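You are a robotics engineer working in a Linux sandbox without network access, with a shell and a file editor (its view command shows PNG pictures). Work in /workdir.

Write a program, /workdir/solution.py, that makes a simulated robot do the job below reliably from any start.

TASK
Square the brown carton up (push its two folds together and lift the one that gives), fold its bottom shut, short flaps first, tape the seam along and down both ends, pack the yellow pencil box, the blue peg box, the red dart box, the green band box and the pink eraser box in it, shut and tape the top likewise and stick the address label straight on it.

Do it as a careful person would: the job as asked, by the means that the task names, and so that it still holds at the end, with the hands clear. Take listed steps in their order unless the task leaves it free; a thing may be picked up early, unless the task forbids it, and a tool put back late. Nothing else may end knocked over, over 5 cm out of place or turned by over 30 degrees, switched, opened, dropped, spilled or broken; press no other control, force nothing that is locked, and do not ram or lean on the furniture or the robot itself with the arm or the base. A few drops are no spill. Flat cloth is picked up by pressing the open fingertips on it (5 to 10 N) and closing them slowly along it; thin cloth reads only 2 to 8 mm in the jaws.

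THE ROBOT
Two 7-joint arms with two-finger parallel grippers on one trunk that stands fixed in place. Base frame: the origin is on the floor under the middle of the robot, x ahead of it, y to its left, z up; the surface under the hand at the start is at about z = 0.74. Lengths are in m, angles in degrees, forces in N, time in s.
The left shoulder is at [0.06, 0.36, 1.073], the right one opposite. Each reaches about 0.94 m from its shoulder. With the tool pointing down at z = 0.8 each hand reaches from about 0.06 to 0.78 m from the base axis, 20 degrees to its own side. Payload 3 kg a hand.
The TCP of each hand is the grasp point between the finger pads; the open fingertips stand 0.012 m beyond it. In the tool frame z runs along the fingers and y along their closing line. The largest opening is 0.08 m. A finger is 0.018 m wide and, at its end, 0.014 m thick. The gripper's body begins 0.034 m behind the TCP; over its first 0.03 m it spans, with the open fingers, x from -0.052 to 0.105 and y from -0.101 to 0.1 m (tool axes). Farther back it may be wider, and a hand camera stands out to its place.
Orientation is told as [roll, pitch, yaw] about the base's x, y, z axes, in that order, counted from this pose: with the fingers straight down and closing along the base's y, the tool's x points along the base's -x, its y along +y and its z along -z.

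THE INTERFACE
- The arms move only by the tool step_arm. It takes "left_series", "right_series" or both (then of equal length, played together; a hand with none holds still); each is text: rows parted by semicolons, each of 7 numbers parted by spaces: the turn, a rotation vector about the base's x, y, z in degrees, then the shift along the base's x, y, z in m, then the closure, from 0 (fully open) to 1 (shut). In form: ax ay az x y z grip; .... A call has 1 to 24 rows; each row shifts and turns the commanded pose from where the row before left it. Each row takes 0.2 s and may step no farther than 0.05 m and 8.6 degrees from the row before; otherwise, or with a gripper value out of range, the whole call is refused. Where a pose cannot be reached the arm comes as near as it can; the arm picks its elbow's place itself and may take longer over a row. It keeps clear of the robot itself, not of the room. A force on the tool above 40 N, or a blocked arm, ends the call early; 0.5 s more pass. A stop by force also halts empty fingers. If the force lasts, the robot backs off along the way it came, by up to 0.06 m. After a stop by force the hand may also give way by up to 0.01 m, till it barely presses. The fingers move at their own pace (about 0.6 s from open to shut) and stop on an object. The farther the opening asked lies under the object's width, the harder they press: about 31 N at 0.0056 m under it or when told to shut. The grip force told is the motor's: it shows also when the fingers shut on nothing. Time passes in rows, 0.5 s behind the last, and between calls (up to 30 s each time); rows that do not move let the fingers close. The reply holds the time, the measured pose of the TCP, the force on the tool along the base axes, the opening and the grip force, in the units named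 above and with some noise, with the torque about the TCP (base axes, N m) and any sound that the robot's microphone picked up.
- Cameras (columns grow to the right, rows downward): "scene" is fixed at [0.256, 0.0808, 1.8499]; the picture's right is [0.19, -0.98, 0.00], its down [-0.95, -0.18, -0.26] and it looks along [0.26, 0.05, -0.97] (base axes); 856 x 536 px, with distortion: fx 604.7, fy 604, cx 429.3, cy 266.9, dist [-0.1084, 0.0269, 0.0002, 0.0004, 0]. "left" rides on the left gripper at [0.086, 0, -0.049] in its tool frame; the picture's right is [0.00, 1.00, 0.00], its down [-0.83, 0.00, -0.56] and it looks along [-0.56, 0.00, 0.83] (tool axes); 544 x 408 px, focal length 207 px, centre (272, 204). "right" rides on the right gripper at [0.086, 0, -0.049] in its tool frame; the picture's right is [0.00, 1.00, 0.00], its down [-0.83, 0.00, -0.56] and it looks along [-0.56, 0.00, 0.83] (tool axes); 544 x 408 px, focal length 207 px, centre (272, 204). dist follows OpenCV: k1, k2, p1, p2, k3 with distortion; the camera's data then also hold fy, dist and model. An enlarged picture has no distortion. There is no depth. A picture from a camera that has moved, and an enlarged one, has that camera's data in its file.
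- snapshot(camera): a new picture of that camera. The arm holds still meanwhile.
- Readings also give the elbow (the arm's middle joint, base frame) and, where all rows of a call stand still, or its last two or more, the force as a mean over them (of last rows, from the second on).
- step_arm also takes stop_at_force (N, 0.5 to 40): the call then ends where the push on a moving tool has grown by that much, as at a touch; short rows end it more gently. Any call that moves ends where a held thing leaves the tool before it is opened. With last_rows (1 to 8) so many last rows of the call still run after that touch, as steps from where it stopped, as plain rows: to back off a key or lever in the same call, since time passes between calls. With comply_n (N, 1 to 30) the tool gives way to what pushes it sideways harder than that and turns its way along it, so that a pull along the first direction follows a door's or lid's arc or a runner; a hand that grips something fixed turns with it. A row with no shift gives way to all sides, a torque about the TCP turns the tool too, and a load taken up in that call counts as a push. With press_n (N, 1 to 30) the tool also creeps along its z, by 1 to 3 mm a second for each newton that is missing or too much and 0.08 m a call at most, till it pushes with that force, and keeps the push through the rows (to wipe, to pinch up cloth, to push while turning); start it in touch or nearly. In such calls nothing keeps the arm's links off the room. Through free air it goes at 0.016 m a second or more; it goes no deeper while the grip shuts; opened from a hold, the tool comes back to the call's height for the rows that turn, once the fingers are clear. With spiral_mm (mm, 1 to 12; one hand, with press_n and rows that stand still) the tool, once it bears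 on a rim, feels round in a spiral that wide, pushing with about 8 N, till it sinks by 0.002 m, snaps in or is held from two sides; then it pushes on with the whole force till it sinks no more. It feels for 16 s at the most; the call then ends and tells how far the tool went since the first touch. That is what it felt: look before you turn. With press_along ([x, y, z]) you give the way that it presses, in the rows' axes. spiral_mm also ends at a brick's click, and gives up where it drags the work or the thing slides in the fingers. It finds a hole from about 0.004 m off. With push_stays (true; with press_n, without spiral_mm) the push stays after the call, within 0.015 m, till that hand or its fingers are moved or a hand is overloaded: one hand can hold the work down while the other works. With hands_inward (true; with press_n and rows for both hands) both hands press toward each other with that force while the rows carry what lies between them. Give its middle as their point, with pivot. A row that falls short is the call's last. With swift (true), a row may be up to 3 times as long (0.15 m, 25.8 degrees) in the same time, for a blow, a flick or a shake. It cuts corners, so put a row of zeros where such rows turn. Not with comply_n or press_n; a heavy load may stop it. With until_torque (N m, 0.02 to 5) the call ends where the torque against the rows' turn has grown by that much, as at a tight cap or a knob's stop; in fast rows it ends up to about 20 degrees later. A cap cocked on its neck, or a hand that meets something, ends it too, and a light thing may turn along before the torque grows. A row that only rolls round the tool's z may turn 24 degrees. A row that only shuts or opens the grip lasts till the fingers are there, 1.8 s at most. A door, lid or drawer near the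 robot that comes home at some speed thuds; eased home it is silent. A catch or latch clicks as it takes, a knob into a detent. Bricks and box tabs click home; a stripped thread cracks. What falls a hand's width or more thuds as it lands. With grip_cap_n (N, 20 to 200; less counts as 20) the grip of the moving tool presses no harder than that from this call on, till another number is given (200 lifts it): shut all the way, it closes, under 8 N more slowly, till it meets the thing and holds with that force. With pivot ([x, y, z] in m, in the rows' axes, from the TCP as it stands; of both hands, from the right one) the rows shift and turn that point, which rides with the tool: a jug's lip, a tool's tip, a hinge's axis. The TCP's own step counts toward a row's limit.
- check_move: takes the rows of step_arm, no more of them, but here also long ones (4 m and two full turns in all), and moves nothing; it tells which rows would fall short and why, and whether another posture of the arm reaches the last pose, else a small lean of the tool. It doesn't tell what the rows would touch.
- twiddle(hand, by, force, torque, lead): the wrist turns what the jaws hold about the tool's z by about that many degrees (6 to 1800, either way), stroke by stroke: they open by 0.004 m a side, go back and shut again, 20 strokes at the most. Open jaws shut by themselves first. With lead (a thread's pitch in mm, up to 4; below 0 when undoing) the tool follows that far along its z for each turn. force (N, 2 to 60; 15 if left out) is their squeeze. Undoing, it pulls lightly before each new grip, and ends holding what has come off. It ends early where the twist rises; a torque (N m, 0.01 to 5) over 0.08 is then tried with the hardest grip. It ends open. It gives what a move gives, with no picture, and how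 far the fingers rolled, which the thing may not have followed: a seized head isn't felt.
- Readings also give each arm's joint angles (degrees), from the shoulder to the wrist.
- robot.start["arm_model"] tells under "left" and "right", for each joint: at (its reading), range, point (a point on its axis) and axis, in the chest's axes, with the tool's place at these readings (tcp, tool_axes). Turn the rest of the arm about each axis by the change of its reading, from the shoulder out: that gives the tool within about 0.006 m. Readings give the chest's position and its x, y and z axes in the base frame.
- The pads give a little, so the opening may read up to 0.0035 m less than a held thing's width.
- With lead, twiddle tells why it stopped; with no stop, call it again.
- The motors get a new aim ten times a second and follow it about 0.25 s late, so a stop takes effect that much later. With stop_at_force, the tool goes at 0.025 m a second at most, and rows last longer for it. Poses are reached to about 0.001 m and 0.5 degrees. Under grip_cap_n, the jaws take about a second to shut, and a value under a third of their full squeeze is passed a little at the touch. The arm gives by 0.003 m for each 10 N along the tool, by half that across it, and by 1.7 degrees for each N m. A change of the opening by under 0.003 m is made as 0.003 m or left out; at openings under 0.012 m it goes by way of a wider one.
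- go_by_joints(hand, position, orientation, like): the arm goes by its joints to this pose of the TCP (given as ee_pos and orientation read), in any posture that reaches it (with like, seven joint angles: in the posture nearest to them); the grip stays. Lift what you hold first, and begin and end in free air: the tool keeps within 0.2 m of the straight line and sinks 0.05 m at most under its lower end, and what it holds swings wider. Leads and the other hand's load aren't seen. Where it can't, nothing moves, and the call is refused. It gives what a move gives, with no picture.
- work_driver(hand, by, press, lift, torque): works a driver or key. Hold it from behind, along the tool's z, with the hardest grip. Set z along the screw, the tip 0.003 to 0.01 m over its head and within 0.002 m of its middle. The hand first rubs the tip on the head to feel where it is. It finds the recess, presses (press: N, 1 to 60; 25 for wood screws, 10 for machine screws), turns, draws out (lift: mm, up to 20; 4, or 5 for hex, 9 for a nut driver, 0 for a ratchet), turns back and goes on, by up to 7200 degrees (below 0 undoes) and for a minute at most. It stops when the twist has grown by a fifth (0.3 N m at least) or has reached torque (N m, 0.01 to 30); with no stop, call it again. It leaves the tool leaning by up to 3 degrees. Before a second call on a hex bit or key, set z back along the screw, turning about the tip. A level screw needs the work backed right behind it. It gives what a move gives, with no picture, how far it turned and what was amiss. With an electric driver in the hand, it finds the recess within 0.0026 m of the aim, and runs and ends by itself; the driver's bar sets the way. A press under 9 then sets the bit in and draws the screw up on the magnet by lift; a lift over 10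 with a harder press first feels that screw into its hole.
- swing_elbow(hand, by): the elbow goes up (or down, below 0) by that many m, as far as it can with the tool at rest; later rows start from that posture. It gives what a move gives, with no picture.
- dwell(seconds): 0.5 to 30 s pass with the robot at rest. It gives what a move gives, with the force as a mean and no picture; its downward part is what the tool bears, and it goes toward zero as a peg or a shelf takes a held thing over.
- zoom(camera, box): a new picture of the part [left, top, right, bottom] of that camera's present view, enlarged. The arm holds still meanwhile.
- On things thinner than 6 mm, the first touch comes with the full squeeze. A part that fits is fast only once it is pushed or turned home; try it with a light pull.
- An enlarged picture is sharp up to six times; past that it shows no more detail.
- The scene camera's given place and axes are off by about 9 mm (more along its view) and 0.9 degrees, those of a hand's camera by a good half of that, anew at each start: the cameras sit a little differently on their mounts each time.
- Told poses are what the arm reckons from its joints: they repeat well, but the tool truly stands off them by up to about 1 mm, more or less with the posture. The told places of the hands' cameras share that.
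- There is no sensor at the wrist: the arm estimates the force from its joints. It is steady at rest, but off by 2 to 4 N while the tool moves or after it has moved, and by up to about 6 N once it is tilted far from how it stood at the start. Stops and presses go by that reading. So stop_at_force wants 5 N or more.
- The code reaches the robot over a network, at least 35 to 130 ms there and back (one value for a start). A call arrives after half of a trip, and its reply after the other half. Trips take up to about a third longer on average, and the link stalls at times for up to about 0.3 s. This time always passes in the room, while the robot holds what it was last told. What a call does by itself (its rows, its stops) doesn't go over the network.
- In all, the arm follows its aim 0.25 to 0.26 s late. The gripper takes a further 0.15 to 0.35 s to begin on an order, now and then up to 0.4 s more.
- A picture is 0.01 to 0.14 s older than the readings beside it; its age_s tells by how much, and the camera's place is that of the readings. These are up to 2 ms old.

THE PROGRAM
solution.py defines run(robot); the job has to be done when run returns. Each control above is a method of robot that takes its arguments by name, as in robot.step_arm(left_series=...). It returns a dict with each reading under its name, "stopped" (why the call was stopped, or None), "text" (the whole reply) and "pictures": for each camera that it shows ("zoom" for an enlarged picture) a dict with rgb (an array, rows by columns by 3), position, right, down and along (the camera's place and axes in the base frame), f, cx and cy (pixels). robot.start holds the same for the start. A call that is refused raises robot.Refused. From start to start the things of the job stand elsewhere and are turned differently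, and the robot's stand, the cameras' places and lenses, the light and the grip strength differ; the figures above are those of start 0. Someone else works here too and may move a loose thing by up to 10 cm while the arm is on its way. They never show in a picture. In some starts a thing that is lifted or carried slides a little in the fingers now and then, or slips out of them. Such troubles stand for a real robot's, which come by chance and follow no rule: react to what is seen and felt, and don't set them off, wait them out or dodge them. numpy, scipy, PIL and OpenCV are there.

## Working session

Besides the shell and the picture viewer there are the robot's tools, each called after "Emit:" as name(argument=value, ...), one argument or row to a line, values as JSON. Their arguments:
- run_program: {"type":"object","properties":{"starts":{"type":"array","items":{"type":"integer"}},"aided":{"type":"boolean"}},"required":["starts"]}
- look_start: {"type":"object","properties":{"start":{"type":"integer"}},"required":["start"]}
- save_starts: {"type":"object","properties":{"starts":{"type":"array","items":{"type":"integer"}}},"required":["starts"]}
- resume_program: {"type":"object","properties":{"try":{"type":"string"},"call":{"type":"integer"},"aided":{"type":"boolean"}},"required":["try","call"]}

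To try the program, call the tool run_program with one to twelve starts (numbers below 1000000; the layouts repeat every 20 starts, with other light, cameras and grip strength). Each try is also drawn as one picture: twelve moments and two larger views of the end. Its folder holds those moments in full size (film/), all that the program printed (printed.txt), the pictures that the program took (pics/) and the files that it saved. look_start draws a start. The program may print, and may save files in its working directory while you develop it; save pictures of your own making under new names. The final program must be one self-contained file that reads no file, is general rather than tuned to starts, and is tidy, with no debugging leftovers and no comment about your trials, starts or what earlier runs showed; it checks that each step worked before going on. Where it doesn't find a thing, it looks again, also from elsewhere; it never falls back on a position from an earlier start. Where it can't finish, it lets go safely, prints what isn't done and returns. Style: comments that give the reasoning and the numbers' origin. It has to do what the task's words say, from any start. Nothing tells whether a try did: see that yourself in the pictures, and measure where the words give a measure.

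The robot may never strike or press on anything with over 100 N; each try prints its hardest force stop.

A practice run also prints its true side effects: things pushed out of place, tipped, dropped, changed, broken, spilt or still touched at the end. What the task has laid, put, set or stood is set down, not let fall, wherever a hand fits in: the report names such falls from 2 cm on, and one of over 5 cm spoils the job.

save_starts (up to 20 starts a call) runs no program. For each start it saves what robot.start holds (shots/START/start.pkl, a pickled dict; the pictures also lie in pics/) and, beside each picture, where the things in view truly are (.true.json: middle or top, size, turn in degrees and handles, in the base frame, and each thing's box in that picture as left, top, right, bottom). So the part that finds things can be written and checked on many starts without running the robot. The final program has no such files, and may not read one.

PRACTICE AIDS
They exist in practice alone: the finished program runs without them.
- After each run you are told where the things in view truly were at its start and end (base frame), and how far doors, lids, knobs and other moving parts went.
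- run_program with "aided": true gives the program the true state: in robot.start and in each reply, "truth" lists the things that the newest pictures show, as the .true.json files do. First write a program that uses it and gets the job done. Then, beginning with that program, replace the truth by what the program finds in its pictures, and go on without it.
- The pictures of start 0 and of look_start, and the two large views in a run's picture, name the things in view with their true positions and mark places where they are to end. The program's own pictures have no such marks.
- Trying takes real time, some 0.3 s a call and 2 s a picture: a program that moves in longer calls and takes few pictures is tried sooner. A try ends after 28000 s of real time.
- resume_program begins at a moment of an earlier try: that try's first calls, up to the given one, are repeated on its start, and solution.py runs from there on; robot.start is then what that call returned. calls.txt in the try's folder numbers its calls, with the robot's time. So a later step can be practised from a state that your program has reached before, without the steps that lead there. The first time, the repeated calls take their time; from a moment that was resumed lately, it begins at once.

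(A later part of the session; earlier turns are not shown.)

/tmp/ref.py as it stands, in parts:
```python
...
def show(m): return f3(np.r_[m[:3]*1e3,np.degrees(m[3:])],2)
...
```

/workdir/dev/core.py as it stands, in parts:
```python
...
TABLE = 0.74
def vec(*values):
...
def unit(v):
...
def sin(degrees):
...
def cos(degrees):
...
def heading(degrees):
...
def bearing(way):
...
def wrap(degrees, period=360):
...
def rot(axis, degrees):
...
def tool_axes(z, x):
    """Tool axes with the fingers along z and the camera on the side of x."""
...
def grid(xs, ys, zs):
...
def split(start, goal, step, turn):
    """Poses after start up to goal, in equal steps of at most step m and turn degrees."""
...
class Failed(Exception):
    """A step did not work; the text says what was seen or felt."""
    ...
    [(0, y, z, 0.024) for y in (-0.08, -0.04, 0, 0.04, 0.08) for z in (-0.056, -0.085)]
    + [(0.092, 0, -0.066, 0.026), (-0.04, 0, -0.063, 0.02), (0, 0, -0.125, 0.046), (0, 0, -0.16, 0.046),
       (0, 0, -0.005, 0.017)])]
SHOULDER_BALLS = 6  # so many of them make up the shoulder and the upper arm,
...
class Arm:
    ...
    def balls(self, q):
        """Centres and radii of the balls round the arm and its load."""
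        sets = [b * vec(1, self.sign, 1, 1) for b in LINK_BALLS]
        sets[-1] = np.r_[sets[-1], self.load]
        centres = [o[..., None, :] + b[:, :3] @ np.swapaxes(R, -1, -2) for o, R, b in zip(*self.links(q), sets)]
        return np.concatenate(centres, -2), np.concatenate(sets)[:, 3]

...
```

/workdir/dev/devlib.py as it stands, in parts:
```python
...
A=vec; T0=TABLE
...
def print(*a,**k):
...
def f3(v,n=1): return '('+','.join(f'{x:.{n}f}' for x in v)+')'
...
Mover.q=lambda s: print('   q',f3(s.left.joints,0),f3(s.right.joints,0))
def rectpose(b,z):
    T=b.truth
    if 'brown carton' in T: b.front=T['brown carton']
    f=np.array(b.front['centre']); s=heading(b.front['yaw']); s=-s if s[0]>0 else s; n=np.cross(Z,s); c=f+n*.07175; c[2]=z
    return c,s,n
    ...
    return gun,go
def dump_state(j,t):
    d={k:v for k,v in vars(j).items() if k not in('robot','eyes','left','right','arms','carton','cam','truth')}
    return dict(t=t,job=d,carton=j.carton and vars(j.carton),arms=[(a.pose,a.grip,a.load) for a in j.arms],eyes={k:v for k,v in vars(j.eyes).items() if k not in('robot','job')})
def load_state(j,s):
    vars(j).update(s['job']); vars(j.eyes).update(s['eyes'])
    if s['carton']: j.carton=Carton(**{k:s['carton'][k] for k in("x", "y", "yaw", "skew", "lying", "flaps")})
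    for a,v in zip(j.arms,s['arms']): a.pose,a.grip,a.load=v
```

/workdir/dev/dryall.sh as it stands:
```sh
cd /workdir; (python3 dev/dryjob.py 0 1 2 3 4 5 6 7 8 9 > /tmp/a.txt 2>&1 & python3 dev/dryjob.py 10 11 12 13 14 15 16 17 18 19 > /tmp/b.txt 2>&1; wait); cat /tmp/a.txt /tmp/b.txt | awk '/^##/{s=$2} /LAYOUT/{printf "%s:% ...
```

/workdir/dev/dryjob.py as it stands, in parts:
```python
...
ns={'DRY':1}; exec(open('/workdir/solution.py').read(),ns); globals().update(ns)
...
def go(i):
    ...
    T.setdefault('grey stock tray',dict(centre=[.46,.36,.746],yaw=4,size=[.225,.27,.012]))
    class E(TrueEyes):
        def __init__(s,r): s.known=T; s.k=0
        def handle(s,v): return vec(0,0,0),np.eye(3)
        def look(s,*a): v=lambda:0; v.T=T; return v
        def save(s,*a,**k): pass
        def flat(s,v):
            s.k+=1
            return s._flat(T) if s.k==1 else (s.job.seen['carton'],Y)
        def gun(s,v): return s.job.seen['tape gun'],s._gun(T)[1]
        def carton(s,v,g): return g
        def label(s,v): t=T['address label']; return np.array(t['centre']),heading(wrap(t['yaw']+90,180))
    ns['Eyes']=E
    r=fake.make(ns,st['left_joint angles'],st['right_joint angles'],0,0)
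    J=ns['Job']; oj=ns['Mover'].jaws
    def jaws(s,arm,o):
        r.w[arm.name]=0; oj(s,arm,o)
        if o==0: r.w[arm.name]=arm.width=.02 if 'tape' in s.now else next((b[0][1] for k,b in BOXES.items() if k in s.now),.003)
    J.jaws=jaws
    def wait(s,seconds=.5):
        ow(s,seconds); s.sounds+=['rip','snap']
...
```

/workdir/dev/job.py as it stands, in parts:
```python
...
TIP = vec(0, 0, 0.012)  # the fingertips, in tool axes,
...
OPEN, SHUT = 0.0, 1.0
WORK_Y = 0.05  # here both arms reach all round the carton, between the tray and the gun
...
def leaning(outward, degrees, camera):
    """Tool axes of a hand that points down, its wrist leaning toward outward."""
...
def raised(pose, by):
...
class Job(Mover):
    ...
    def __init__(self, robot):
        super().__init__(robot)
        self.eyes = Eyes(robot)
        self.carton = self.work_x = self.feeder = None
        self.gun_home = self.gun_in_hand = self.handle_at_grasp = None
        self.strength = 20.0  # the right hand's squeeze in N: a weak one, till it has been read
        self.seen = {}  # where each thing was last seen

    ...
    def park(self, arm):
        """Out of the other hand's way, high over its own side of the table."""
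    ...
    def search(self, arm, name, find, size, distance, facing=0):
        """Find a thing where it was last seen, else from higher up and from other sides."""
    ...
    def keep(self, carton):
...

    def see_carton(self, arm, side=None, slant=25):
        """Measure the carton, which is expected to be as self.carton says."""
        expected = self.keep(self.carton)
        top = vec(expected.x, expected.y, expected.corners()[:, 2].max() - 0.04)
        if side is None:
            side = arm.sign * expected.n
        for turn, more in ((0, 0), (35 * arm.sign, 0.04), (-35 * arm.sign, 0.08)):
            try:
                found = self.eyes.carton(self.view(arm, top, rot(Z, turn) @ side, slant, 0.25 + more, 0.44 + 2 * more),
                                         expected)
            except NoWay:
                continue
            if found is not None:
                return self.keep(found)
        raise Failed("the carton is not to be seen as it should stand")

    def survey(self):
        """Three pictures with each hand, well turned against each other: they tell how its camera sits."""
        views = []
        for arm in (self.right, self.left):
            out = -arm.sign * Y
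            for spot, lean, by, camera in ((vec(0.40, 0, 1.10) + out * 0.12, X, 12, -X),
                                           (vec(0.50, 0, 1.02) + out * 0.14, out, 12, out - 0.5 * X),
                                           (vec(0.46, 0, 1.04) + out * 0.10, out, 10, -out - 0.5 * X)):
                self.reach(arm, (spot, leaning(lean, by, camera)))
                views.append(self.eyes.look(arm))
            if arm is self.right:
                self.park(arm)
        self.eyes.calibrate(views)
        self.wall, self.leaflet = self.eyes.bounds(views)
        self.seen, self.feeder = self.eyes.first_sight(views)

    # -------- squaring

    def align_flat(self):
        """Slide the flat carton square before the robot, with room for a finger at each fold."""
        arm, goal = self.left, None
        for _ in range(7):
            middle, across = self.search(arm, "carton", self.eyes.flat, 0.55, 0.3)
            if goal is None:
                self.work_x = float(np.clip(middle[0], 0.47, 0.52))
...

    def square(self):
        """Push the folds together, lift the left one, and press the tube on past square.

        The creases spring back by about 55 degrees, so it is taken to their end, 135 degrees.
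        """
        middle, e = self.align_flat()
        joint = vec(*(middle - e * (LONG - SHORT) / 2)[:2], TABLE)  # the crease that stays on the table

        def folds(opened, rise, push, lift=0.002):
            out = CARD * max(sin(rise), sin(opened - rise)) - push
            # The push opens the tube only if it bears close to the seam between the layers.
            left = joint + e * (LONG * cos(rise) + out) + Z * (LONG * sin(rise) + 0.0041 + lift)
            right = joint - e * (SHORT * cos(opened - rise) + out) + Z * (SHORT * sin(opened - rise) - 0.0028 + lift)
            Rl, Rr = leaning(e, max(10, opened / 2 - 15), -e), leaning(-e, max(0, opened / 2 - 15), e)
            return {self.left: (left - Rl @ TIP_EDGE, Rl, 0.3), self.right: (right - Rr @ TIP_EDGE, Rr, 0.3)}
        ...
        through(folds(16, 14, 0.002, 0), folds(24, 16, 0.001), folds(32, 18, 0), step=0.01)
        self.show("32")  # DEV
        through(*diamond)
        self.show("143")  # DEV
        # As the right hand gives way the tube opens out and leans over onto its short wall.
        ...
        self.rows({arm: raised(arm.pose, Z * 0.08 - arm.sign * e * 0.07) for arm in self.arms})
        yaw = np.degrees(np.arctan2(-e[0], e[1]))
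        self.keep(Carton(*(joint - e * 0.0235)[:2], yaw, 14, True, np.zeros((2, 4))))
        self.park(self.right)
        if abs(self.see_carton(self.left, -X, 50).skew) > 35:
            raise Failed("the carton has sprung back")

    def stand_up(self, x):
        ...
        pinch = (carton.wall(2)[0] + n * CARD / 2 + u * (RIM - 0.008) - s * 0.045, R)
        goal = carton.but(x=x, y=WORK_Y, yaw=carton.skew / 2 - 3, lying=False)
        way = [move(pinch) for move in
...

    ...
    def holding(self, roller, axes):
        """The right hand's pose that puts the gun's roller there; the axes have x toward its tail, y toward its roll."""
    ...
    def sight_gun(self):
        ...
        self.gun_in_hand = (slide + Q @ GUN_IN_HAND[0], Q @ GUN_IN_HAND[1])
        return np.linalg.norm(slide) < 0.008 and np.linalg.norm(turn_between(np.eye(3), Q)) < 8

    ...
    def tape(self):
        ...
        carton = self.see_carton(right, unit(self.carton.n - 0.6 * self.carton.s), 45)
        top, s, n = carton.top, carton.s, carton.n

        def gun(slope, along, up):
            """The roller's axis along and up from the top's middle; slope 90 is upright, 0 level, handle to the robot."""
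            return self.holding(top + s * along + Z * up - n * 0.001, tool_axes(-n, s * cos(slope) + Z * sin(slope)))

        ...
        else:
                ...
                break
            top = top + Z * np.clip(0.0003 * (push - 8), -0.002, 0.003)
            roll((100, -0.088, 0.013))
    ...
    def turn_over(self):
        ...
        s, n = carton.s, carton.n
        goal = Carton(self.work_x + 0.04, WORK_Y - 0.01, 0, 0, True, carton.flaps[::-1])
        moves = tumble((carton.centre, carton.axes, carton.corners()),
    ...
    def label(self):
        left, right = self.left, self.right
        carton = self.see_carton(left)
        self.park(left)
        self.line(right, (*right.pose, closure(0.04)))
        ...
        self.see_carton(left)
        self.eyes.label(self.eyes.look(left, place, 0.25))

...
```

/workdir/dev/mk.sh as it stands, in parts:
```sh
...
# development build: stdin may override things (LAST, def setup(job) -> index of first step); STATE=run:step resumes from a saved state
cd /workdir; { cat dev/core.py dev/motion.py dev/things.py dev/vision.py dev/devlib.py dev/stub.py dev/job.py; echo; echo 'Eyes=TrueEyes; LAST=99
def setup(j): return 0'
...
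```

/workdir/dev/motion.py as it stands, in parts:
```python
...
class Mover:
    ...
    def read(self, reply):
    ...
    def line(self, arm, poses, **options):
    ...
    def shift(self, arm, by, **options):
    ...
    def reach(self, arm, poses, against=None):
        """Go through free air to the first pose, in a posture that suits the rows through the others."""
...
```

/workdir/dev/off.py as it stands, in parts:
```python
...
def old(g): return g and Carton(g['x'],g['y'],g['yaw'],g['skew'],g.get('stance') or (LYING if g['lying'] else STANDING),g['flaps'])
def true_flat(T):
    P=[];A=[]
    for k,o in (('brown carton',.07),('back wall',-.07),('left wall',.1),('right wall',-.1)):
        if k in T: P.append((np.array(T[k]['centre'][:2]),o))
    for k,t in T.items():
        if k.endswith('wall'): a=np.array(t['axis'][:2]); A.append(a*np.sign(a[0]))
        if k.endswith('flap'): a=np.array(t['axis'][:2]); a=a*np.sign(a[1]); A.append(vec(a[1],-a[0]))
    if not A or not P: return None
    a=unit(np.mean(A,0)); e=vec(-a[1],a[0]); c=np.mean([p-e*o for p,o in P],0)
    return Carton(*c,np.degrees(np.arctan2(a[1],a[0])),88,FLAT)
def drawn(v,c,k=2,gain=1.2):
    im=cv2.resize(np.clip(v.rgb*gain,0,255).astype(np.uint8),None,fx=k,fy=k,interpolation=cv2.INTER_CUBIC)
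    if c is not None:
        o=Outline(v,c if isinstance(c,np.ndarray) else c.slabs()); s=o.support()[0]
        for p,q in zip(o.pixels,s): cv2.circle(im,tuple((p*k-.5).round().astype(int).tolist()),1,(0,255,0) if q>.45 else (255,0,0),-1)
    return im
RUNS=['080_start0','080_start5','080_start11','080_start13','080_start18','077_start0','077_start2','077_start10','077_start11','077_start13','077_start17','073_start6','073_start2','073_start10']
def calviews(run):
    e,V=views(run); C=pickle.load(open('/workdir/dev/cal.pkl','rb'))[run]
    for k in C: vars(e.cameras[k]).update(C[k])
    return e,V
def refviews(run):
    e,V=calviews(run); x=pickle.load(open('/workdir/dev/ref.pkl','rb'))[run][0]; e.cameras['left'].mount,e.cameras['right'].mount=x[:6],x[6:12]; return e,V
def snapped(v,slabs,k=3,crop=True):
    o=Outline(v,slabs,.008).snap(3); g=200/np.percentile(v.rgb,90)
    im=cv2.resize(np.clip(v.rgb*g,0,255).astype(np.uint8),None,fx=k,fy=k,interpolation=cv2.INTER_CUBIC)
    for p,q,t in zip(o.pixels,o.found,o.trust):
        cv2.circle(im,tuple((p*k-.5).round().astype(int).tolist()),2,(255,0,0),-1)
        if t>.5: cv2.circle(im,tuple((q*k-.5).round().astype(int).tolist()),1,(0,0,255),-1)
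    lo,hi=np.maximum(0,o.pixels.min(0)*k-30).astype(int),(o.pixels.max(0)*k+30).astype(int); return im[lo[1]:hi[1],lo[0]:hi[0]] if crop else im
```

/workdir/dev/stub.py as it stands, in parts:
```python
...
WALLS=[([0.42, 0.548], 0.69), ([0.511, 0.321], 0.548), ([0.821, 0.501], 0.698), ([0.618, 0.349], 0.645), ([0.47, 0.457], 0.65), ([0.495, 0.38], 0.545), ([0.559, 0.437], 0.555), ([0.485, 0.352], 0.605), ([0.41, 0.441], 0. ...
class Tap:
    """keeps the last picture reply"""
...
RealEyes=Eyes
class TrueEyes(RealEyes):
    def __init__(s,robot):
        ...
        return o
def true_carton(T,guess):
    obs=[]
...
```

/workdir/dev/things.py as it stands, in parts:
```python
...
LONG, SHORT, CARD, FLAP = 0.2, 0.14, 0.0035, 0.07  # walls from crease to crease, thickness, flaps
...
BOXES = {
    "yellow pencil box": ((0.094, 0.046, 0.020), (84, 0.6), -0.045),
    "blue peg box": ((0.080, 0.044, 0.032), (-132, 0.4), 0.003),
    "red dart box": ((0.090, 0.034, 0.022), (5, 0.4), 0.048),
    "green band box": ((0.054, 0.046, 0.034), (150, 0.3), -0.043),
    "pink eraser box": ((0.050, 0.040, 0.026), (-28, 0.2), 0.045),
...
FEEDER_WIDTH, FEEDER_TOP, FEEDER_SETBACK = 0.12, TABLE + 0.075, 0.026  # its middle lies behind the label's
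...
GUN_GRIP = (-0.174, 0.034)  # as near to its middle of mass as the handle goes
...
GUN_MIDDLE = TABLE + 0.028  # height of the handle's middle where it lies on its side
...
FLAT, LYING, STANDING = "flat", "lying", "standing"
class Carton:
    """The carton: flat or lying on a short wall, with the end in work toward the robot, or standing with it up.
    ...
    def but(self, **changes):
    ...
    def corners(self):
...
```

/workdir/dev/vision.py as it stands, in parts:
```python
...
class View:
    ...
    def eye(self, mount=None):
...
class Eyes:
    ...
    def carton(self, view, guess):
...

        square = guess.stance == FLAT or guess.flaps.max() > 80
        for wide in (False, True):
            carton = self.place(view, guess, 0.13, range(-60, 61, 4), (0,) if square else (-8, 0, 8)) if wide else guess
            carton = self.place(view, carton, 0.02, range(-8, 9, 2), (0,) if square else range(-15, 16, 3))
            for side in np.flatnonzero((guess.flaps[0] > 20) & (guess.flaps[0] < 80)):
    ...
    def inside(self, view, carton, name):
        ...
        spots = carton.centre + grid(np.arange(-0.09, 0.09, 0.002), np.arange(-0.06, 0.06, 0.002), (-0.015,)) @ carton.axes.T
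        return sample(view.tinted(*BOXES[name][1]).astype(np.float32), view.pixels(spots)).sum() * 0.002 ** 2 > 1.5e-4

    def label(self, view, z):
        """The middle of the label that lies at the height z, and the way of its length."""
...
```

```bash
cd /workdir; cut -c1-200 runs/080_start5/log.txt | head -150
```

```text
## 0 look round t=2
  wall 0.545 leaflet 0.6415
## 1 square the carton t=23
[drag] |L (428,-50,765) e(0.1,0.4,5.1) F(-2.6,2.6,12.0) w80.1
[dragged] |L (470,1,765) e(-0.1,-2.4,4.8) F(-2.1,-2.4,11.1) w80.1
[push] |L (470,180,754) e(0.5,9.4,-0.1) F(0.9,23.1,3.2) w55.9 |R (469,-180,753) e(-0.2,-9.9,-0.8) F(-1.4,-23.7,-0.1) w55.9
[32] |L (469,176,818) e(0.0,4.3,-0.2) F(-0.5,11.7,-0.5) w55.9 |R (469,-181,783) e(-0.3,-3.6,-1.5) F(-0.1,-11.5,-4.5) w55.9
[143] |L (470,54,937) e(0.6,2.9,1.9) F(3.0,8.8,3.5) w55.9 |R (469,-97,872) e(0.4,-3.2,0.6) F(2.0,-8.8,-1.9) w55.9
   carton (0.468,-0.053) d(-1,2) yaw 0.1 skew 13.8 (0,0,0,0)  
## 2 stand it bottom up t=74
[pinch] |L (361,-114,884) e(0.7,-0.0,-0.3) F(1.2,-0.1,-2.2) w3.1
[stood] |L (504,-18,965) e(1.2,-0.3,0.8) F(-2.2,1.8,1.1) w3.1
   carton (0.470,0.049) d(0,-1) yaw 3.9 skew 12.7 (0,0,0,0)  
## 3 fold the bottom shut t=97
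[short] |L (511,79,894) e(-0.1,-1.1,2.9) F(-2.6,0.1,8.8) w0.0
   carton (0.474,0.060) d(4,10) yaw 2.0 skew 2.9 (0,55,0,-1)  
[short] |L (439,70,895) e(1.4,-0.7,4.3) F(3.6,1.5,13.0) w0.0
   carton (0.474,0.060) d(-0,-0) yaw 1.5 skew 3.2 (54,55,-2,-0)  
[held] |L (473,92,912) e(0.3,-0.4,1.1) F(-0.2,0.4,4.5) w69.7
  !way right (31,4,-5,127,53,45,-103) (26,4,0,127,52,45,-103)
[36] |L (473,92,912) e(-0.0,-0.1,0.7) F(-0.4,0.7,3.5) w69.9 |R (541,22,972) e(-0.0,0.2,4.5) F(-2.2,-1.9,8.1) w0.0
[90] |R (541,52,922) e(0.4,-0.4,2.4) F(-0.8,-1.2,3.3) w0.0
   carton (0.474,0.060) d(-0,0) yaw 1.7 skew 2.5 (88,84,45,-1)  
[90] |L (403,62,920) e(0.1,-0.1,1.5) F(1.2,-0.3,4.6) w0.0
   carton (0.474,0.059) d(0,-1) yaw 0.0 skew 0.4 (87,87,46,47)  
[shut] |L (401,59,916) e(0.3,-0.2,3.4) F(-0.2,0.4,8.5) w0.0
## 4 tape the bottom t=171
   carton (0.475,0.060) d(0,1) yaw -0.2 skew 0.2 (90,90,90,90)  
   gun shift 0.03
[gun 34.7] |R (417,-313,768) e(-0.8,-0.4,0.1) F(0.6,-0.4,-0.1) w21.9
  !plan right tape (2.05,17.07,2.16,7.47,0.20) (0.4,1.0,0.4,1.0,1.0) (-33,46,74,101,78,44,57) -> (-42,49,80,123,92,40,37)
   in hand (2.4,-0.0,-2.0) (0.0,-0.4,0.0)
[(96.0,-126.0,-39.0) M -0.02] |R (652,62,1035) e(-0.2,0.3,-0.2) F(4.2,-0.1,-5.6) w21.9
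[(96.0,-109.0,-39.0) M 0.76] |R (637,61,1036) e(1.4,-0.7,0.9) F(9.6,-0.3,-8.6) w21.9 rip
[(96.0,-107.0,-4.0) M 0.86] |R (635,61,1071) e(1.1,-1.1,0.9) F(8.8,-0.9,-9.5) w21.9 rip
[(100.0,-88.0,13.0) M -0.33] |R (626,62,1084) e(-0.1,0.1,1.3) F(5.5,0.8,0.2) w21.9 rip
[(100.0,-88.0,13.0) M -0.36] |R (626,62,1084) e(-0.0,0.2,2.1) F(5.7,0.7,1.1) w21.9
[(100.0,0.0,13.0) M -0.43] |R (538,62,1084) e(-0.3,-0.2,1.9) F(6.0,0.2,0.8) w21.9 rip rip
[(55.0,60.0,12.0) M 0.34] |R (342,62,1079) e(-0.1,-1.4,1.0) F(4.8,0.4,0.4) w21.9 rip rip rip
   in hand (1.2,-0.0,-1.3) (0.0,0.1,0.0)
[(25.0,100.0,13.0) M -0.13] |R (231,62,1020) e(-0.3,-1.2,-0.7) F(3.7,-0.1,-4.9) w21.9 rip rip
[(22.0,118.0,-12.0) M -0.41] |R (207,62,987) e(-0.5,-1.1,-1.0) F(3.0,0.9,-4.6) w21.9
[(22.0,112.0,-14.0) M -0.85] |R (211,62,986) e(-2.6,-0.9,-0.8) F(-3.4,-0.2,-4.5) w21.9 rip
[(22.0,112.0,-36.0) M -0.87] |R (211,62,964) e(-2.5,-1.1,-0.6) F(-2.9,0.4,-5.1) w21.9 rip
[(48.0,117.0,-36.0) M -0.21] |R (266,61,1019) e(-0.3,-1.3,-0.5) F(3.1,-0.3,-6.8) w21.9
[(48.0,115.0,-36.0) M -0.52] |R (268,62,1019) e(-0.6,-0.7,-0.7) F(-0.3,0.0,-6.5) w21.9 snap
[(60.0,140.0,70.0) M -0.26] |R (276,62,1140) e(-0.4,-0.9,-1.0) F(3.0,0.3,-8.5) w21.9
[laid] |R (418,-313,768) e(0.1,0.0,1.5) F(-0.9,-0.9,0.4) w21.9
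   carton (0.476,0.058) d(1,-2) yaw 0.9 skew 0.1 (90,90,90,90)  
    {} [[0.475, 0.129, 0.856], -179.0, 90]
## 5 turn the carton over t=293
  !way left (-91,-23,89,157,99,104,-7) (-91,-19,88,157,97,100,-7)
  !way right (-42,5,59,152,104,72,-9) (-35,5,52,152,104,73,-9)
[press] |L (424,144,868) e(0.5,7.5,0.2) F(3.7,21.0,0.4) w56.3 |R (426,-30,868) e(0.5,-7.0,0.3) F(1.4,-17.3,0.6) w55.9
[turned] |L (523,127,896) e(1.4,7.5,-0.6) F(3.3,17.7,-0.5) w56.1 |R (524,-47,896) e(2.1,-7.2,-0.5) F(3.2,-13.1,-1.1) w55.9
   carton (0.512,0.040) d(2,0) yaw -0.6 skew -0.5 (0,0,1,1)  
[pinch] |L (403,-30,888) e(-0.6,0.4,-0.8) F(1.7,0.2,-1.3) w3.1
[stood] |L (481,-24,896) e(-0.3,0.2,0.6) F(-3.6,2.6,6.9) w3.1
   carton (0.440,0.049) d(0,-1) yaw -3.3 skew -0.5 (0,0,0,1)  
## 6 pack the yellow pencil box t=342
  !way left (-20,-1,15,147,8,36,59) (-8,-1,4,148,8,36,59)
  !way left (-5,3,1,149,4,29,-33) (-9,3,5,149,4,29,-33)
   0.0 0.0 0.0
[yellow pencil box] |L (495,380,765) e(-0.3,0.3,-0.4) F(-1.0,0.4,1.3) w44.2
[let go] |L (485,47,873) e(-0.1,-0.1,-0.1) F(-1.7,-0.1,0.3) w52.2 thud
   carton (0.440,0.049) d(0,0) yaw -3.3 skew -0.5 (0,0,0,1)  
## 7 pack the blue peg box t=371
  !way left (5,8,-4,134,8,39,65) (10,8,-9,134,9,40,64)
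   0.0 0.0 0.0
[blue peg box] |L (566,333,770) e(0.1,0.4,0.1) F(-0.6,0.7,-0.4) w42.8
  !way left (-2,-2,41,137,2,44,-55) (17,-1,22,138,0,44,-54)
[let go] |L (437,50,873) e(-0.2,-0.0,-0.1) F(-0.4,1.2,0.9) w50.7 thud
   carton (0.440,0.049) d(0,0) yaw -3.3 skew -0.5 (0,0,0,1)  
## 8 pack the red dart box t=400
   0.0 0.0 0.0
[red dart box] |L (639,290,766) e(-0.4,0.1,0.0) F(-1.1,-0.2,1.4) w32.5
[let go] |L (392,52,873) e(-0.2,0.3,-0.2) F(-0.6,1.1,-0.7) w40.5 thud
   carton (0.440,0.049) d(0,0) yaw -3.3 skew -0.5 (0,0,0,1)  
## 9 pack the green band box t=430
   0.0 0.0 0.0
[green band box] |L (582,454,772) e(-0.3,0.2,0.1) F(-0.6,0.3,1.1) w44.4
[let go] |L (483,46,873) e(-0.4,-0.4,-0.1) F(-0.2,0.8,0.5) w52.4
   carton (0.440,0.049) d(0,0) yaw -3.3 skew -0.5 (0,0,0,1)  
## 10 pack the pink eraser box t=454
   0.0 0.0 0.0
[pink eraser box] |L (667,401,765) e(0.1,0.3,-0.1) F(-0.3,0.8,-0.3) w38.6
[let go] |L (395,52,873) e(-0.3,0.4,-0.2) F(-0.6,0.6,0.9) w46.6
   carton (0.440,0.049) d(0,0) yaw -3.3 skew -0.5 (0,0,0,1)  
## 11 fold the top shut t=485
[short] |L (478,62,825) e(-1.0,0.2,2.3) F(-2.1,0.7,9.9) w0.0
   carton (0.440,0.049) d(0,0) yaw -3.3 skew -0.5 (0,55,0,1)  
[short] |L (405,67,825) e(0.9,-0.1,2.5) F(0.6,1.7,8.4) w0.0
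   carton (0.441,0.049) d(1,-0) yaw -3.4 skew -0.3 (55,55,0,1)  
[held] |L (443,82,843) e(0.2,-0.1,0.4) F(-1.0,-0.5,3.9) w69.5
[36] |L (444,82,843) e(0.5,0.2,0.2) F(-0.7,0.6,4.0) w69.9 |R (509,4,901) e(-0.0,-1.1,1.1) F(0.1,-3.7,3.6) w0.0
[90] |R (511,36,854) e(0.0,0.2,2.3) F(0.8,0.3,4.7) w0.0
   carton (0.438,0.051) d(-3,2) yaw -1.9 skew -0.3 (86,86,44,1)  
[90] |L (364,58,851) e(0.2,-0.4,1.1) F(0.7,0.7,4.1) w0.0
   carton (0.438,0.049) d(-0,-2) yaw -2.6 skew -0.3 (87,86,46,46)  
[shut] |L (364,51,848) e(0.4,-1.2,3.0) F(0.0,1.0,11.3) w0.0
## 12 tape the top t=567
   carton (0.438,0.049) d(0,-0) yaw -2.3 skew 0.1 (90,90,90,90)  
[gun 35.3] |R (418,-313,766) e(-0.3,0.1,-0.2) F(-1.5,1.1,3.6) w21.9
  !plan right tape (1.57,17.60,2.17,6.66,0.20) (0.4,1.0,0.4,1.0,1.0) (-40,56,80,112,78,36,45) -> (-45,64,81,130,92,32,23)
   in hand (1.5,-0.0,-1.7) (0.0,-0.1,0.0)
[(96.0,-126.0,-39.0) M 0.17] |R (616,44,967) e(-0.4,-0.4,-0.4) F(4.6,0.2,-7.1) w21.9
[(96.0,-109.0,-39.0) M 0.81] |R (600,44,968) e(1.5,-1.1,0.5) F(9.4,1.0,-6.9) w21.9 rip
[(96.0,-107.0,-4.0) M 0.82] |R (598,45,1002) e(1.5,-0.8,0.1) F(9.1,-1.1,-8.6) w21.9 rip
[(100.0,-88.0,13.0) M -0.19] |R (590,45,1016) e(0.1,-0.4,1.1) F(4.5,0.7,-0.1) w21.9 rip
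[(100.0,0.0,13.0) M -0.28] |R (501,49,1016) e(-0.6,-0.2,0.6) F(6.5,0.9,0.0) w21.9 rip rip
  !way left (29,-1,-5,147,3,40,-45) (35,-1,-12,147,2,40,-45)
[(55.0,60.0,12.0) M 0.15] |R (306,56,1011) e(-0.2,-0.6,0.2) F(4.0,0.2,-1.3) w21.9 rip rip rip
   in hand (-0.0,-0.0,-1.1) (0.0,0.4,0.0)
[(25.0,100.0,13.0) M -0.01] |R (194,60,952) e(-0.6,-0.7,-1.2) F(3.8,-0.7,-5.5) w21.9 rip rip
[(22.0,118.0,-12.0) M -0.32] |R (171,62,920) e(-0.8,0.1,-1.0) F(2.2,-0.4,-5.6) w21.9
[(22.0,112.0,-14.0) M -0.72] |R (175,61,917) e(-2.1,-0.1,-1.8) F(-2.8,0.0,-5.9) w21.9 rip
[(22.0,112.0,-36.0) M -0.74] |R (176,61,896) e(-1.9,-0.5,-1.2) F(-1.7,-0.2,-5.5) w21.9 rip
[(48.0,117.0,-36.0) M -0.20] |R (229,59,952) e(-0.8,-0.2,-0.8) F(2.8,0.5,-8.2) w21.9
[(48.0,115.0,-36.0) M -0.29] |R (232,59,951) e(-0.3,-0.4,-1.2) F(2.5,1.1,-7.2) w21.9
[(50.0,114.0,-36.0) M -0.55] |R (237,59,954) e(-1.1,-0.3,-1.2) F(-0.1,-0.2,-7.5) w21.9 snap
[(60.0,140.0,70.0) M -0.22] |R (240,59,1073) e(-0.9,-0.3,-1.2) F(3.8,-0.2,-7.4) w21.9
[laid] |R (418,-313,766) e(0.0,0.1,0.9) F(-0.5,0.9,-1.6) w21.9
  !way left (33,-4,4,139,0,45,-55) (25,-4,13,139,1,45,-56)
   carton (0.441,0.049) d(3,-0) yaw -2.0 skew -0.4 (90,90,90,90)  
  !plan left view (0.36,2.56,0.44,2.05,4.56) (0.0,0.0,0.0,0.0,0.0) (10,-33,52,167,42,23,-5) -> (10,-33,52,167,42,23,-5)
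    {} [[0.443, 0.121, 0.787], -2.0, 90]
## 13 stick the label on t=680
  !way left (31,-4,6,139,1,45,-55) (36,-4,1,139,0,45,-55)
   carton (0.441,0.049) d(0,0) yaw -2.1 skew -0.5 (90,90,90,90)  
   label [[0.472, -0.485, 0.815], -90.0, 0, [0.814, 0.816]]
   40 15
  !way right (54,-49,-99,154,133,2,-107) (54,-46,-98,156,128,4,-99)
[label] |R (416,-488,827) e(-3.8,0.0,3.8) F(-10.2,2.4,12.9) w5.4
  !plan right label (0.37,16.90,2.74,1.48,3.71) (1.0,0.6,1.0,1.0,0.0) (-48,-30,91,134,-124,-1,-95) -> (-4,-27,42,157,-157,5,-77)
  !way right (40,-45,-55,147,103,-9,-89) (37,-44,-53,148,100,-6,-85)
  !way right (27,-43,-34,145,70,-8,-90) (27,-44,-34,146,65,-8,-86)
  !way right (2,-39,8,142,6,-5,-92) (1,-39,10,141,14,-5,-98)
[pinned] |L (480,44,852) e(0.1,-0.2,0.6) F(-2.0,1.3,4.0) w0.0 |R (391,22,860) e(0.2,0.4,1.8) F(1.1,0.2,5.3) w0.3
   carton (0.441,0.048) d(-0,-0) yaw -1.9 skew -0.3 (90,90,90,90)  
   label [[0.442, 0.022, 0.835], -92.0, 0, [0.835, 0.835]]
## 14 take the hands clear t=746
```

```bash
cd /workdir/dev; cp job.py /tmp/job_c9.py; python3 - <<'E'
import re
p='job.py'; s=open(p).read()
def rep(a,b,n=1):
    global s
    assert s.count(a)>=1,(a,s.count(a)); assert n==0 or s.count(a)==n,(a,s.count(a)); s=s.replace(a,b)
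a=s.index('    def see_carton('); b=s.index('    def square(')
s=s[:a]+'''    def see_carton(self, arm, side=None, slant=25):
        """Measure the carton, which is expected to be about as self.carton says."""
        expected = self.keep(self.carton)
        if expected.stance == FLAT:
            point, side, slant, distance, size = expected.centre, -X, 20, 0.3, 0.55
        elif expected.stance == LYING:  # its open end tells the most
            point, side, slant, distance, size = expected.centre + expected.u * 0.05, -X, 45, 0.32, 0.55
        else:
            point, distance, size = vec(expected.x, expected.y, expected.corners()[:, 2].max() - 0.04), 0.25, 0.44
            side = arm.sign * expected.n if side is None else side
        for turn, more in ((0, 0), (35 * arm.sign, 0.04), (-35 * arm.sign, 0.08)):
            try:
                view = self.view(arm, point, rot(Z, turn) @ side, slant, distance + more, size + 3 * more)
            except NoWay:
                continue
            found = self.eyes.carton(view, expected)
            if found is not None:
                return self.keep(found)
        raise Failed(f"no {expected.stance} carton is to be seen where it should be")

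    def survey(self):
        """Four pictures with each hand, well turned against each other, tell how the cameras sit and where things lie."""
        views = []
        for arm in (self.right, self.left):
            out = -arm.sign * Y
            for spot, lean, by, camera in ((vec(0.40, 0, 1.10) + out * 0.12, X, 12, -X),
                                           (vec(0.50, 0, 1.02) + out * 0.14, out, 12, out - 0.5 * X),
                                           (vec(0.46, 0, 1.04) + out * 0.10, out, 10, -out - 0.5 * X)):
                self.reach(arm, (spot, leaning(lean, by, camera)))
                views.append(self.eyes.look(arm))
            self.park(arm)
            views.append(self.eyes.look(arm))
        self.keep(self.eyes.calibrate(views))
        self.wall, self.leaflet, tray = self.eyes.bounds(views)
        if not len(tray):
            raise Failed("the stock tray is not to be seen")
        for name in BOXES:
            found = self.eyes.box(views[-1], name) or self.eyes.box(views[-2], name)
            self.seen[name] = found[0] if found else tray.mean(0)
        right_side = {}
        for name, find in (("tape gun", self.eyes.gun), ("address label", self.eyes.label)):
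            self.seen[name] = self.right.pose[0] * vec(1, 1, 0) + Z * TABLE
            right_side[name] = next(filter(None, map(find, views[:4])), None) or self.search(self.right, name, find, 0.5, 0.3)
            self.seen[name] = right_side[name][0]
        self.park(self.right)
        label, ahead = right_side["address label"]
        self.feeder = (label + ahead * FEEDER_SETBACK, ahead)
        # The flat carton is 0.34 m wide, and the gun's roll stands out 0.095 m from its handle.
        low, high = self.seen["tape gun"][1] + 0.095 + 0.17, tray[:, 1].min() - 0.015 - 0.17
        self.work_x = float(np.clip(self.carton.x, 0.47, 0.52))
        self.lane = max((low + high) / 2 + 0.005, min(high - 0.035, WORK_Y))

    # -------- squaring

    def align_flat(self):
        """Slide the flat carton square before the robot, with room for a finger at each fold."""
        arm = self.left
        goal = Carton(self.work_x, self.lane, 0, 88, FLAT)
        for _ in range(8):
            carton = self.see_carton(arm)
            if abs(carton.yaw) < 4 and np.linalg.norm(goal.centre - carton.centre) < 0.012:
                return carton
            # Two fingertips 0.004 m deep (10 N) hold it better than the table does. They stand in line
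            # with the creases, where it is equally thick under both.
            press, R = Z * (TABLE + 0.012 + TIP[2] - 0.004 - goal.centre[2]), tool_axes(-Z, -Y)
            turn = float(np.clip(carton.yaw, -60, 60))
            start, end = (carton.centre * vec(1, 1, 0) + goal.centre * Z + press, rot(Z, wrap(carton.yaw, 180)) @ R, OPEN), None
            end = (goal.centre + press, rot(Z, -turn) @ start[1], OPEN)
            self.reach(arm, [raised(start, 0.08), start, end])
            self.line(arm, raised(start, 0.014))
            self.line(arm, start, step=0.006)
            self.show("drag", arm)  # DEV
            self.line(arm, [end, end], step=0.015, turn=5)
            self.show("dragged", arm)  # DEV
            self.shift(arm, Z * 0.08)
            self.keep(goal.but(yaw=carton.yaw - turn))
        raise Failed("the flat carton does not slide into place")

'''+s[b:]
rep('''            press, R = Z * (TABLE + 0.012 + TIP[2] - 0.004 - goal.centre[2]), tool_axes(-Z, -Y)
            turn = float(np.clip(carton.yaw, -60, 60))
            start, end = (carton.centre * vec(1, 1, 0) + goal.centre * Z + press, rot(Z, wrap(carton.yaw, 180)) @ R, OPEN), None
            end = (goal.centre + press, rot(Z, -turn) @ start[1], OPEN)
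''','''            z, R = TABLE + 0.012 + TIP[2] - 0.004, rot(Z, wrap(carton.yaw, 180)) @ tool_axes(-Z, -Y)
            turn = float(np.clip(carton.yaw, -60, 60))
            start, end = (vec(carton.x, carton.y, z), R, OPEN), (vec(goal.x, goal.y, z), rot(Z, -turn) @ R, OPEN)
''')
rep('''        middle, e = self.align_flat()
        joint = vec(*(middle - e * (LONG - SHORT) / 2)[:2], TABLE)''','''        flat = self.align_flat()
        e = -flat.s
        joint = vec(*(flat.centre - e * (LONG - SHORT) / 2)[:2], TABLE)''')
rep('''        yaw = np.degrees(np.arctan2(-e[0], e[1]))
        self.keep(Carton(*(joint - e * 0.0235)[:2], yaw, 14, True, np.zeros((2, 4))))''','''        self.keep(Carton(*(joint - e * 0.0235)[:2], flat.yaw, 14, LYING))''')
rep('self.see_carton(self.left, -X, 50)','self.see_carton(self.left)',2)
rep('lying=False','stance=STANDING')
rep('0, 0, True, carton.flaps[::-1])','0, 0, LYING, carton.flaps[::-1])')
rep('BOXES[name][1]\n','BOXES[name][2]\n')
rep('self.carton = self.work_x = self.feeder = None','self.carton = self.work_x = self.lane = self.feeder = None')
rep('''        carton = self.see_carton(left)
        self.park(left)''','''        carton = self.see_carton(left)
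        self.park(left)''')
rep('self.eyes.label(self.eyes.look(left, place, 0.25))','self.eyes.label(self.eyes.look(left, place, 0.25), top[2])')
# gun: accept slides, felt length
rep('return np.linalg.norm(slide) < 0.008 and','return np.linalg.norm(slide) < 0.025 and')
rep('''            return self.holding(top + s * along + Z * up - n * 0.001, tool_axes(-n, s * cos(slope) + Z * sin(slope)))''','''            tail = s * cos(slope) + Z * sin(slope)
            return self.holding(top + s * along + Z * up - n * 0.001 + tail * longer, tool_axes(-n, tail))''')
rep('''        top, s, n = carton.top, carton.s, carton.n

        def gun(''','''        top, s, n = carton.top, carton.s, carton.n
        longer = 0.0  # by so much the gun is felt to stand farther out of the fingers than it is seen to

        def gun(''')
rep('top = top + Z * np.clip(0.0003 * (push - 8), -0.002, 0.003)','longer += np.clip(0.0003 * (push - 8), -0.002, 0.003)')
open(p,'w').write(s)

p='vision.py'; s=open(p).read()
rep('def label(self, view, z):','def label(self, view, z=FEEDER_TOP):')
rep('''        square = guess.stance == FLAT or guess.flaps.max() > 80
''','''        square = guess.stance == FLAT or guess.flaps.max() > 80
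        if square and guess.stance != FLAT:  # flaps that are folded right down leave it no skew
            guess = guess.but(skew=0)
''')
open(p,'w').write(s)

p='core.py'; s=open(p).read()
rep('''    + [(0.092, 0, -0.066, 0.026), (-0.04, 0, -0.063, 0.02), (0, 0, -0.125, 0.046), (0, 0, -0.16, 0.046),
       (0, 0, -0.005, 0.017)])]''','''    + [(0.092, 0, -0.066, 0.026), (-0.04, 0, -0.063, 0.02), (0, 0, -0.125, 0.046), (0, 0, -0.16, 0.046)])]''')
rep('''        sets[-1] = np.r_[sets[-1], self.load]''','''        sets[-1] = np.r_[sets[-1], [(0, k * (self.width / 2 + 0.005), -0.005, 0.017) for k in (1, -1)], self.load]''')
open(p,'w').write(s)

p='stub.py'; s=open(p).read()
a=s.index('class TrueEyes'); b=s.index('def true_carton')
s=s[:a]+'''def true_flat(T):
    P=[];A=[]
    for k,o in (('brown carton',.07),('back wall',-.07),('left wall',.1),('right wall',-.1)):
        if k in T: P.append((np.array(T[k]['centre'][:2]),o))
    for k,t in T.items():
        if k.endswith('wall'): a=np.array(t['axis'][:2]); A.append(a*np.sign(a[0]))
        if k.endswith('flap'): a=np.array(t['axis'][:2]); a=a*np.sign(a[1]); A.append(vec(a[1],-a[0]))
    if not A or not P: return None
    a=unit(np.mean(A,0)); e=vec(-a[1],a[0]); c=np.mean([p-e*o for p,o in P],0)
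    return Carton(*c,np.degrees(np.arctan2(a[1],a[0])),88,FLAT)
def true_gun(T):
    if 'red tape gun' not in T: return None
    t=T['red tape gun']; u=heading(t['yaw']); w=np.cross(Z,u); p=np.array(t['centre'])+u*(.138+GUN_GRIP[0])+w*(-.052+GUN_GRIP[1]); p[2]=GUN_MIDDLE; return p,u
def true_box(T,name): t=T.get(name); return t and (np.array(t['centre']),heading(t['yaw']),t['size'])
def true_label(T): t=T.get('address label'); return t and (np.array(t['centre']),heading(wrap(t['yaw']+90,180)))
def true_tray(T): t=T['grey stock tray']; return np.array(t['centre'])+grid((-.5,.5),(-.5,.5),(0,))*vec(*t['size'])@rot(Z,t['yaw']).T
def true_bounds(K):
    l=K.get('carton leaflet',dict(centre=[.75],yaw=-90)); foot=l['centre'][0]-.0965-abs(.2*sin(l['yaw']+90))*.5
    return min(WALLS,key=lambda a:np.linalg.norm(np.array(a[0])-K['yellow pencil box']['centre'][:2]))[1],foot
def told(name,o,t):
    print('   ',name,'None' if o is None else f3(o[0],3)+f' {bearing(o[1]):.0f}','' if t is None else 'true '+f3(t[0],3) if o is None else 'err '+f3((o[0]-t[0])*1e3)+f' {wrap(bearing(o[1])-bearing(t[1]),180):.1f}')
def told_carton(o,T,guess):
    try: t=true_flat(T) if guess.stance==FLAT else true_carton(T,o or guess)
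    except Exception as e: t=None
    if o is None: print('   carton None',guess.stance,'' if t is None else f'true ({t.x:.3f},{t.y:.3f}) {t.yaw:.1f} {t.skew:.1f} '+f3(t.flaps[0],0)); return t
    print(f'   carton ({o.x:.3f},{o.y:.3f}) d({(o.x-guess.x)*1e3:.0f},{(o.y-guess.y)*1e3:.0f}) yaw {o.yaw:.1f} skew {o.skew:.1f}',f3(o.flaps[0],0),f'q{getattr(o,"quality",0):.2f}',
          '' if t is None else f'err ({(o.x-t.x)*1e3:.1f},{(o.y-t.y)*1e3:.1f}) {o.yaw-t.yaw:.1f} {o.skew-t.skew:.1f} '+(f3(o.flaps[0]-t.flaps[0],0) if np.abs(o.flaps[0]-t.flaps[0]).max()>4.5 else '')); return t
class TrueEyes(RealEyes):
    """the real finders; saves views and logs their errors against the truth"""
    def __init__(s,robot):
        super().__init__(Tap(robot)); s.n=0; s.quiet=False; s.known={t['name'].replace('brown carton ',''):t for t in robot.start.get('truth',[])}
    def look(s,arm,point=None,size=None):
        v=super().look(arm,point,size); r=s.robot.last; pic=r['pictures'].get('zoom') or r['pictures'][arm.name]; v.T={t['name'].replace('brown carton ',''):t for t in r.get('truth',[])}; s.known.update(v.T)
        s.n+=1; v.rec=dict(pic=pic,arm=arm.name,pose=arm.measured,truth=v.T,step=getattr(s.job,'now',''),joints={a.name:a.joints for a in s.job.arms},widths={a.name:a.width for a in s.job.arms},poses={a.name:a.measured for a in s.job.arms},cams={k:dict(vars(c)) for k,c in s.cameras.items()},carton=s.job.carton and vars(s.job.carton),caller=sys._getframe(2).f_code.co_name); v.n=s.n; s.save(v); return v
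    def save(s,v,**k): v.rec.update(k); pickle.dump(v.rec,open(f'view{v.n:03d}.pkl','wb'))
    def handle(s,v): o=super().handle(v); s.save(v,kind='handle',answer=o); return o
    def calibrate(s,views):
        o=super().calibrate(views); told_carton(o,views[0].T,o); print('   mounts',*[f3(c.mount*1e3) for c in s.cameras.values()])
        for v in views: s.save(v,cams={k:dict(vars(c)) for k,c in s.cameras.items()})
        return o
    def bounds(s,views):
        o=super().bounds(views); K=s.known
        try: t=true_bounds(K); print(f'   wall {o[0]:.3f} ({t[0]:.3f}) leaflet {o[1]:.3f} ({t[1]:.3f}) tray {o[2][:,1].min():.3f} ({true_tray(K)[:,1].min():.3f})')
        except (KeyError,ValueError): print('   bounds',o[:2])
        return o
    def gun(s,v): o=super().gun(v); s.save(v,kind='gun',answer=o); told(f'gun{v.n}',o,true_gun(v.T)); return o
    def box(s,v,name): o=super().box(v,name); s.save(v,kind=name,answer=o); told(name.split()[0]+str(v.n),o,true_box(v.T,name)); return o
    def label(s,v,*a): o=super().label(v,*a); s.save(v,kind='label',answer=o); told(f'label{v.n}',o,true_label(v.T)); return o
    def carton(s,v,guess):
        o=super().carton(v,guess); t=told_carton(o,v.T,guess); s.save(v,kind='carton',guess=vars(guess),answer=t and vars(t),found=o and vars(o)); return o
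'''+s[b:]
open(p,'w').write(s)

p='devlib.py'; s=open(p).read()
a=s.index('def rectpose'); b=s.index('def dump_state')
s=s[:a]+'''def dump_state(j,t):
    d={k:v for k,v in vars(j).items() if k not in('robot','eyes','left','right','arms','carton','cam','truth')}
    return dict(t=t,job=d,carton=j.carton and vars(j.carton),arms=[(a.pose,a.grip,a.load) for a in j.arms],cams={k:dict(vars(c)) for k,c in j.eyes.cameras.items()},n=j.eyes.n,known=j.eyes.known)
def load_state(j,s):
    vars(j).update(s['job']); j.eyes.n,j.eyes.known=s['n'],s['known']
    for k,c in s['cams'].items(): vars(j.eyes.cameras[k]).update(c)
    if s['carton']: j.carton=Carton(**{k:s['carton'][k] for k in("x", "y", "yaw", "skew", "stance", "flaps")})
    for a,v in zip(j.arms,s['arms']): a.pose,a.grip,a.load=v
'''
open(p,'w').write(s)

p='dryjob.py'; s=open(p).read()
a=s.index('    class E('); b=s.index("    ns['Eyes']=E")
s=s[:a]+'''    class E(TrueEyes):
        def __init__(s,r): s.known=T; s.k=0
        def handle(s,v): return vec(0,0,0),np.eye(3)
        def look(s,*a): v=lambda:0; v.T=T; return v
        def save(s,*a,**k): pass
        def calibrate(s,views): t=T['brown carton']; e=-heading(t['yaw']); c=np.array(t['centre'])-e*.07; return Carton(c[0],c[1],t['yaw']+90,88,FLAT)
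        def bounds(s,views): return (*true_bounds(T),true_tray(T)+Y*.015)
        def gun(s,v): g=true_gun(T); s.k+=1; return (g[0] if s.k==1 else s.job.seen['tape gun']),g[1]
        def box(s,v,name): return true_box(T,name)
        def carton(s,v,g): return g
        def label(s,v,*a): return true_label(T)
        def inside(s,*a): return True
        def taped(s,*a): return np.ones(3,bool)
        def covers(s,*a): return True
'''+s[b:]
open(p,'w').write(s)
E
cd /workdir; dev/mk.sh </dev/null; time bash dev/dryall.sh
```

```text
0:7/570 1:6/588 
13:   !audit left lim/wall/free/own/other (3.04,9.01,3.03,8.53,-0.03) (0.466,0.029,0.869) (33,25,1,113,15,66,-109)
2:5/579 3:5/584 4:6/584 5:5/608 
13:   !audit left lim/wall/free/own/other (3.04,3.29,3.03,8.53,-0.03) (0.466,0.029,0.869) (33,25,1,113,15,66,-109)
6:5/577 7:6/583 8:6/574 9:6/584 10:6/608 
13:   !audit left lim/wall/free/own/other (2.76,3.08,3.03,8.30,-0.03) (0.436,0.029,0.869) (36,22,0,119,17,64,-109)
11:6/596 
13:   !audit left lim/wall/free/own/other (2.98,2.70,3.03,8.49,-0.03) (0.460,0.029,0.869) (34,25,1,114,15,66,-109)
12:5/585 
13:   !audit left lim/wall/free/own/other (2.92,3.04,3.03,8.44,-0.03) (0.453,0.029,0.869) (34,24,1,116,16,65,-109)
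13:5/569 
13:   !audit left lim/wall/free/own/other (3.04,3.09,3.03,8.53,-0.03) (0.466,0.029,0.869) (33,25,1,113,15,66,-109)
14:5/585 15:4/576 
13:   !audit left lim/wall/free/own/other (3.04,4.53,3.03,8.53,-0.03) (0.466,0.029,0.869) (33,25,1,113,15,66,-109)
16:4/571 17:5/591 18:5/580 
13:   !audit left lim/wall/free/own/other (3.04,6.69,3.03,8.53,-0.03) (0.466,0.029,0.869) (33,25,1,113,15,66,-109)
19:6/577 
real	0m57.045s
user	1m43.196s
sys	0m3.779s
```

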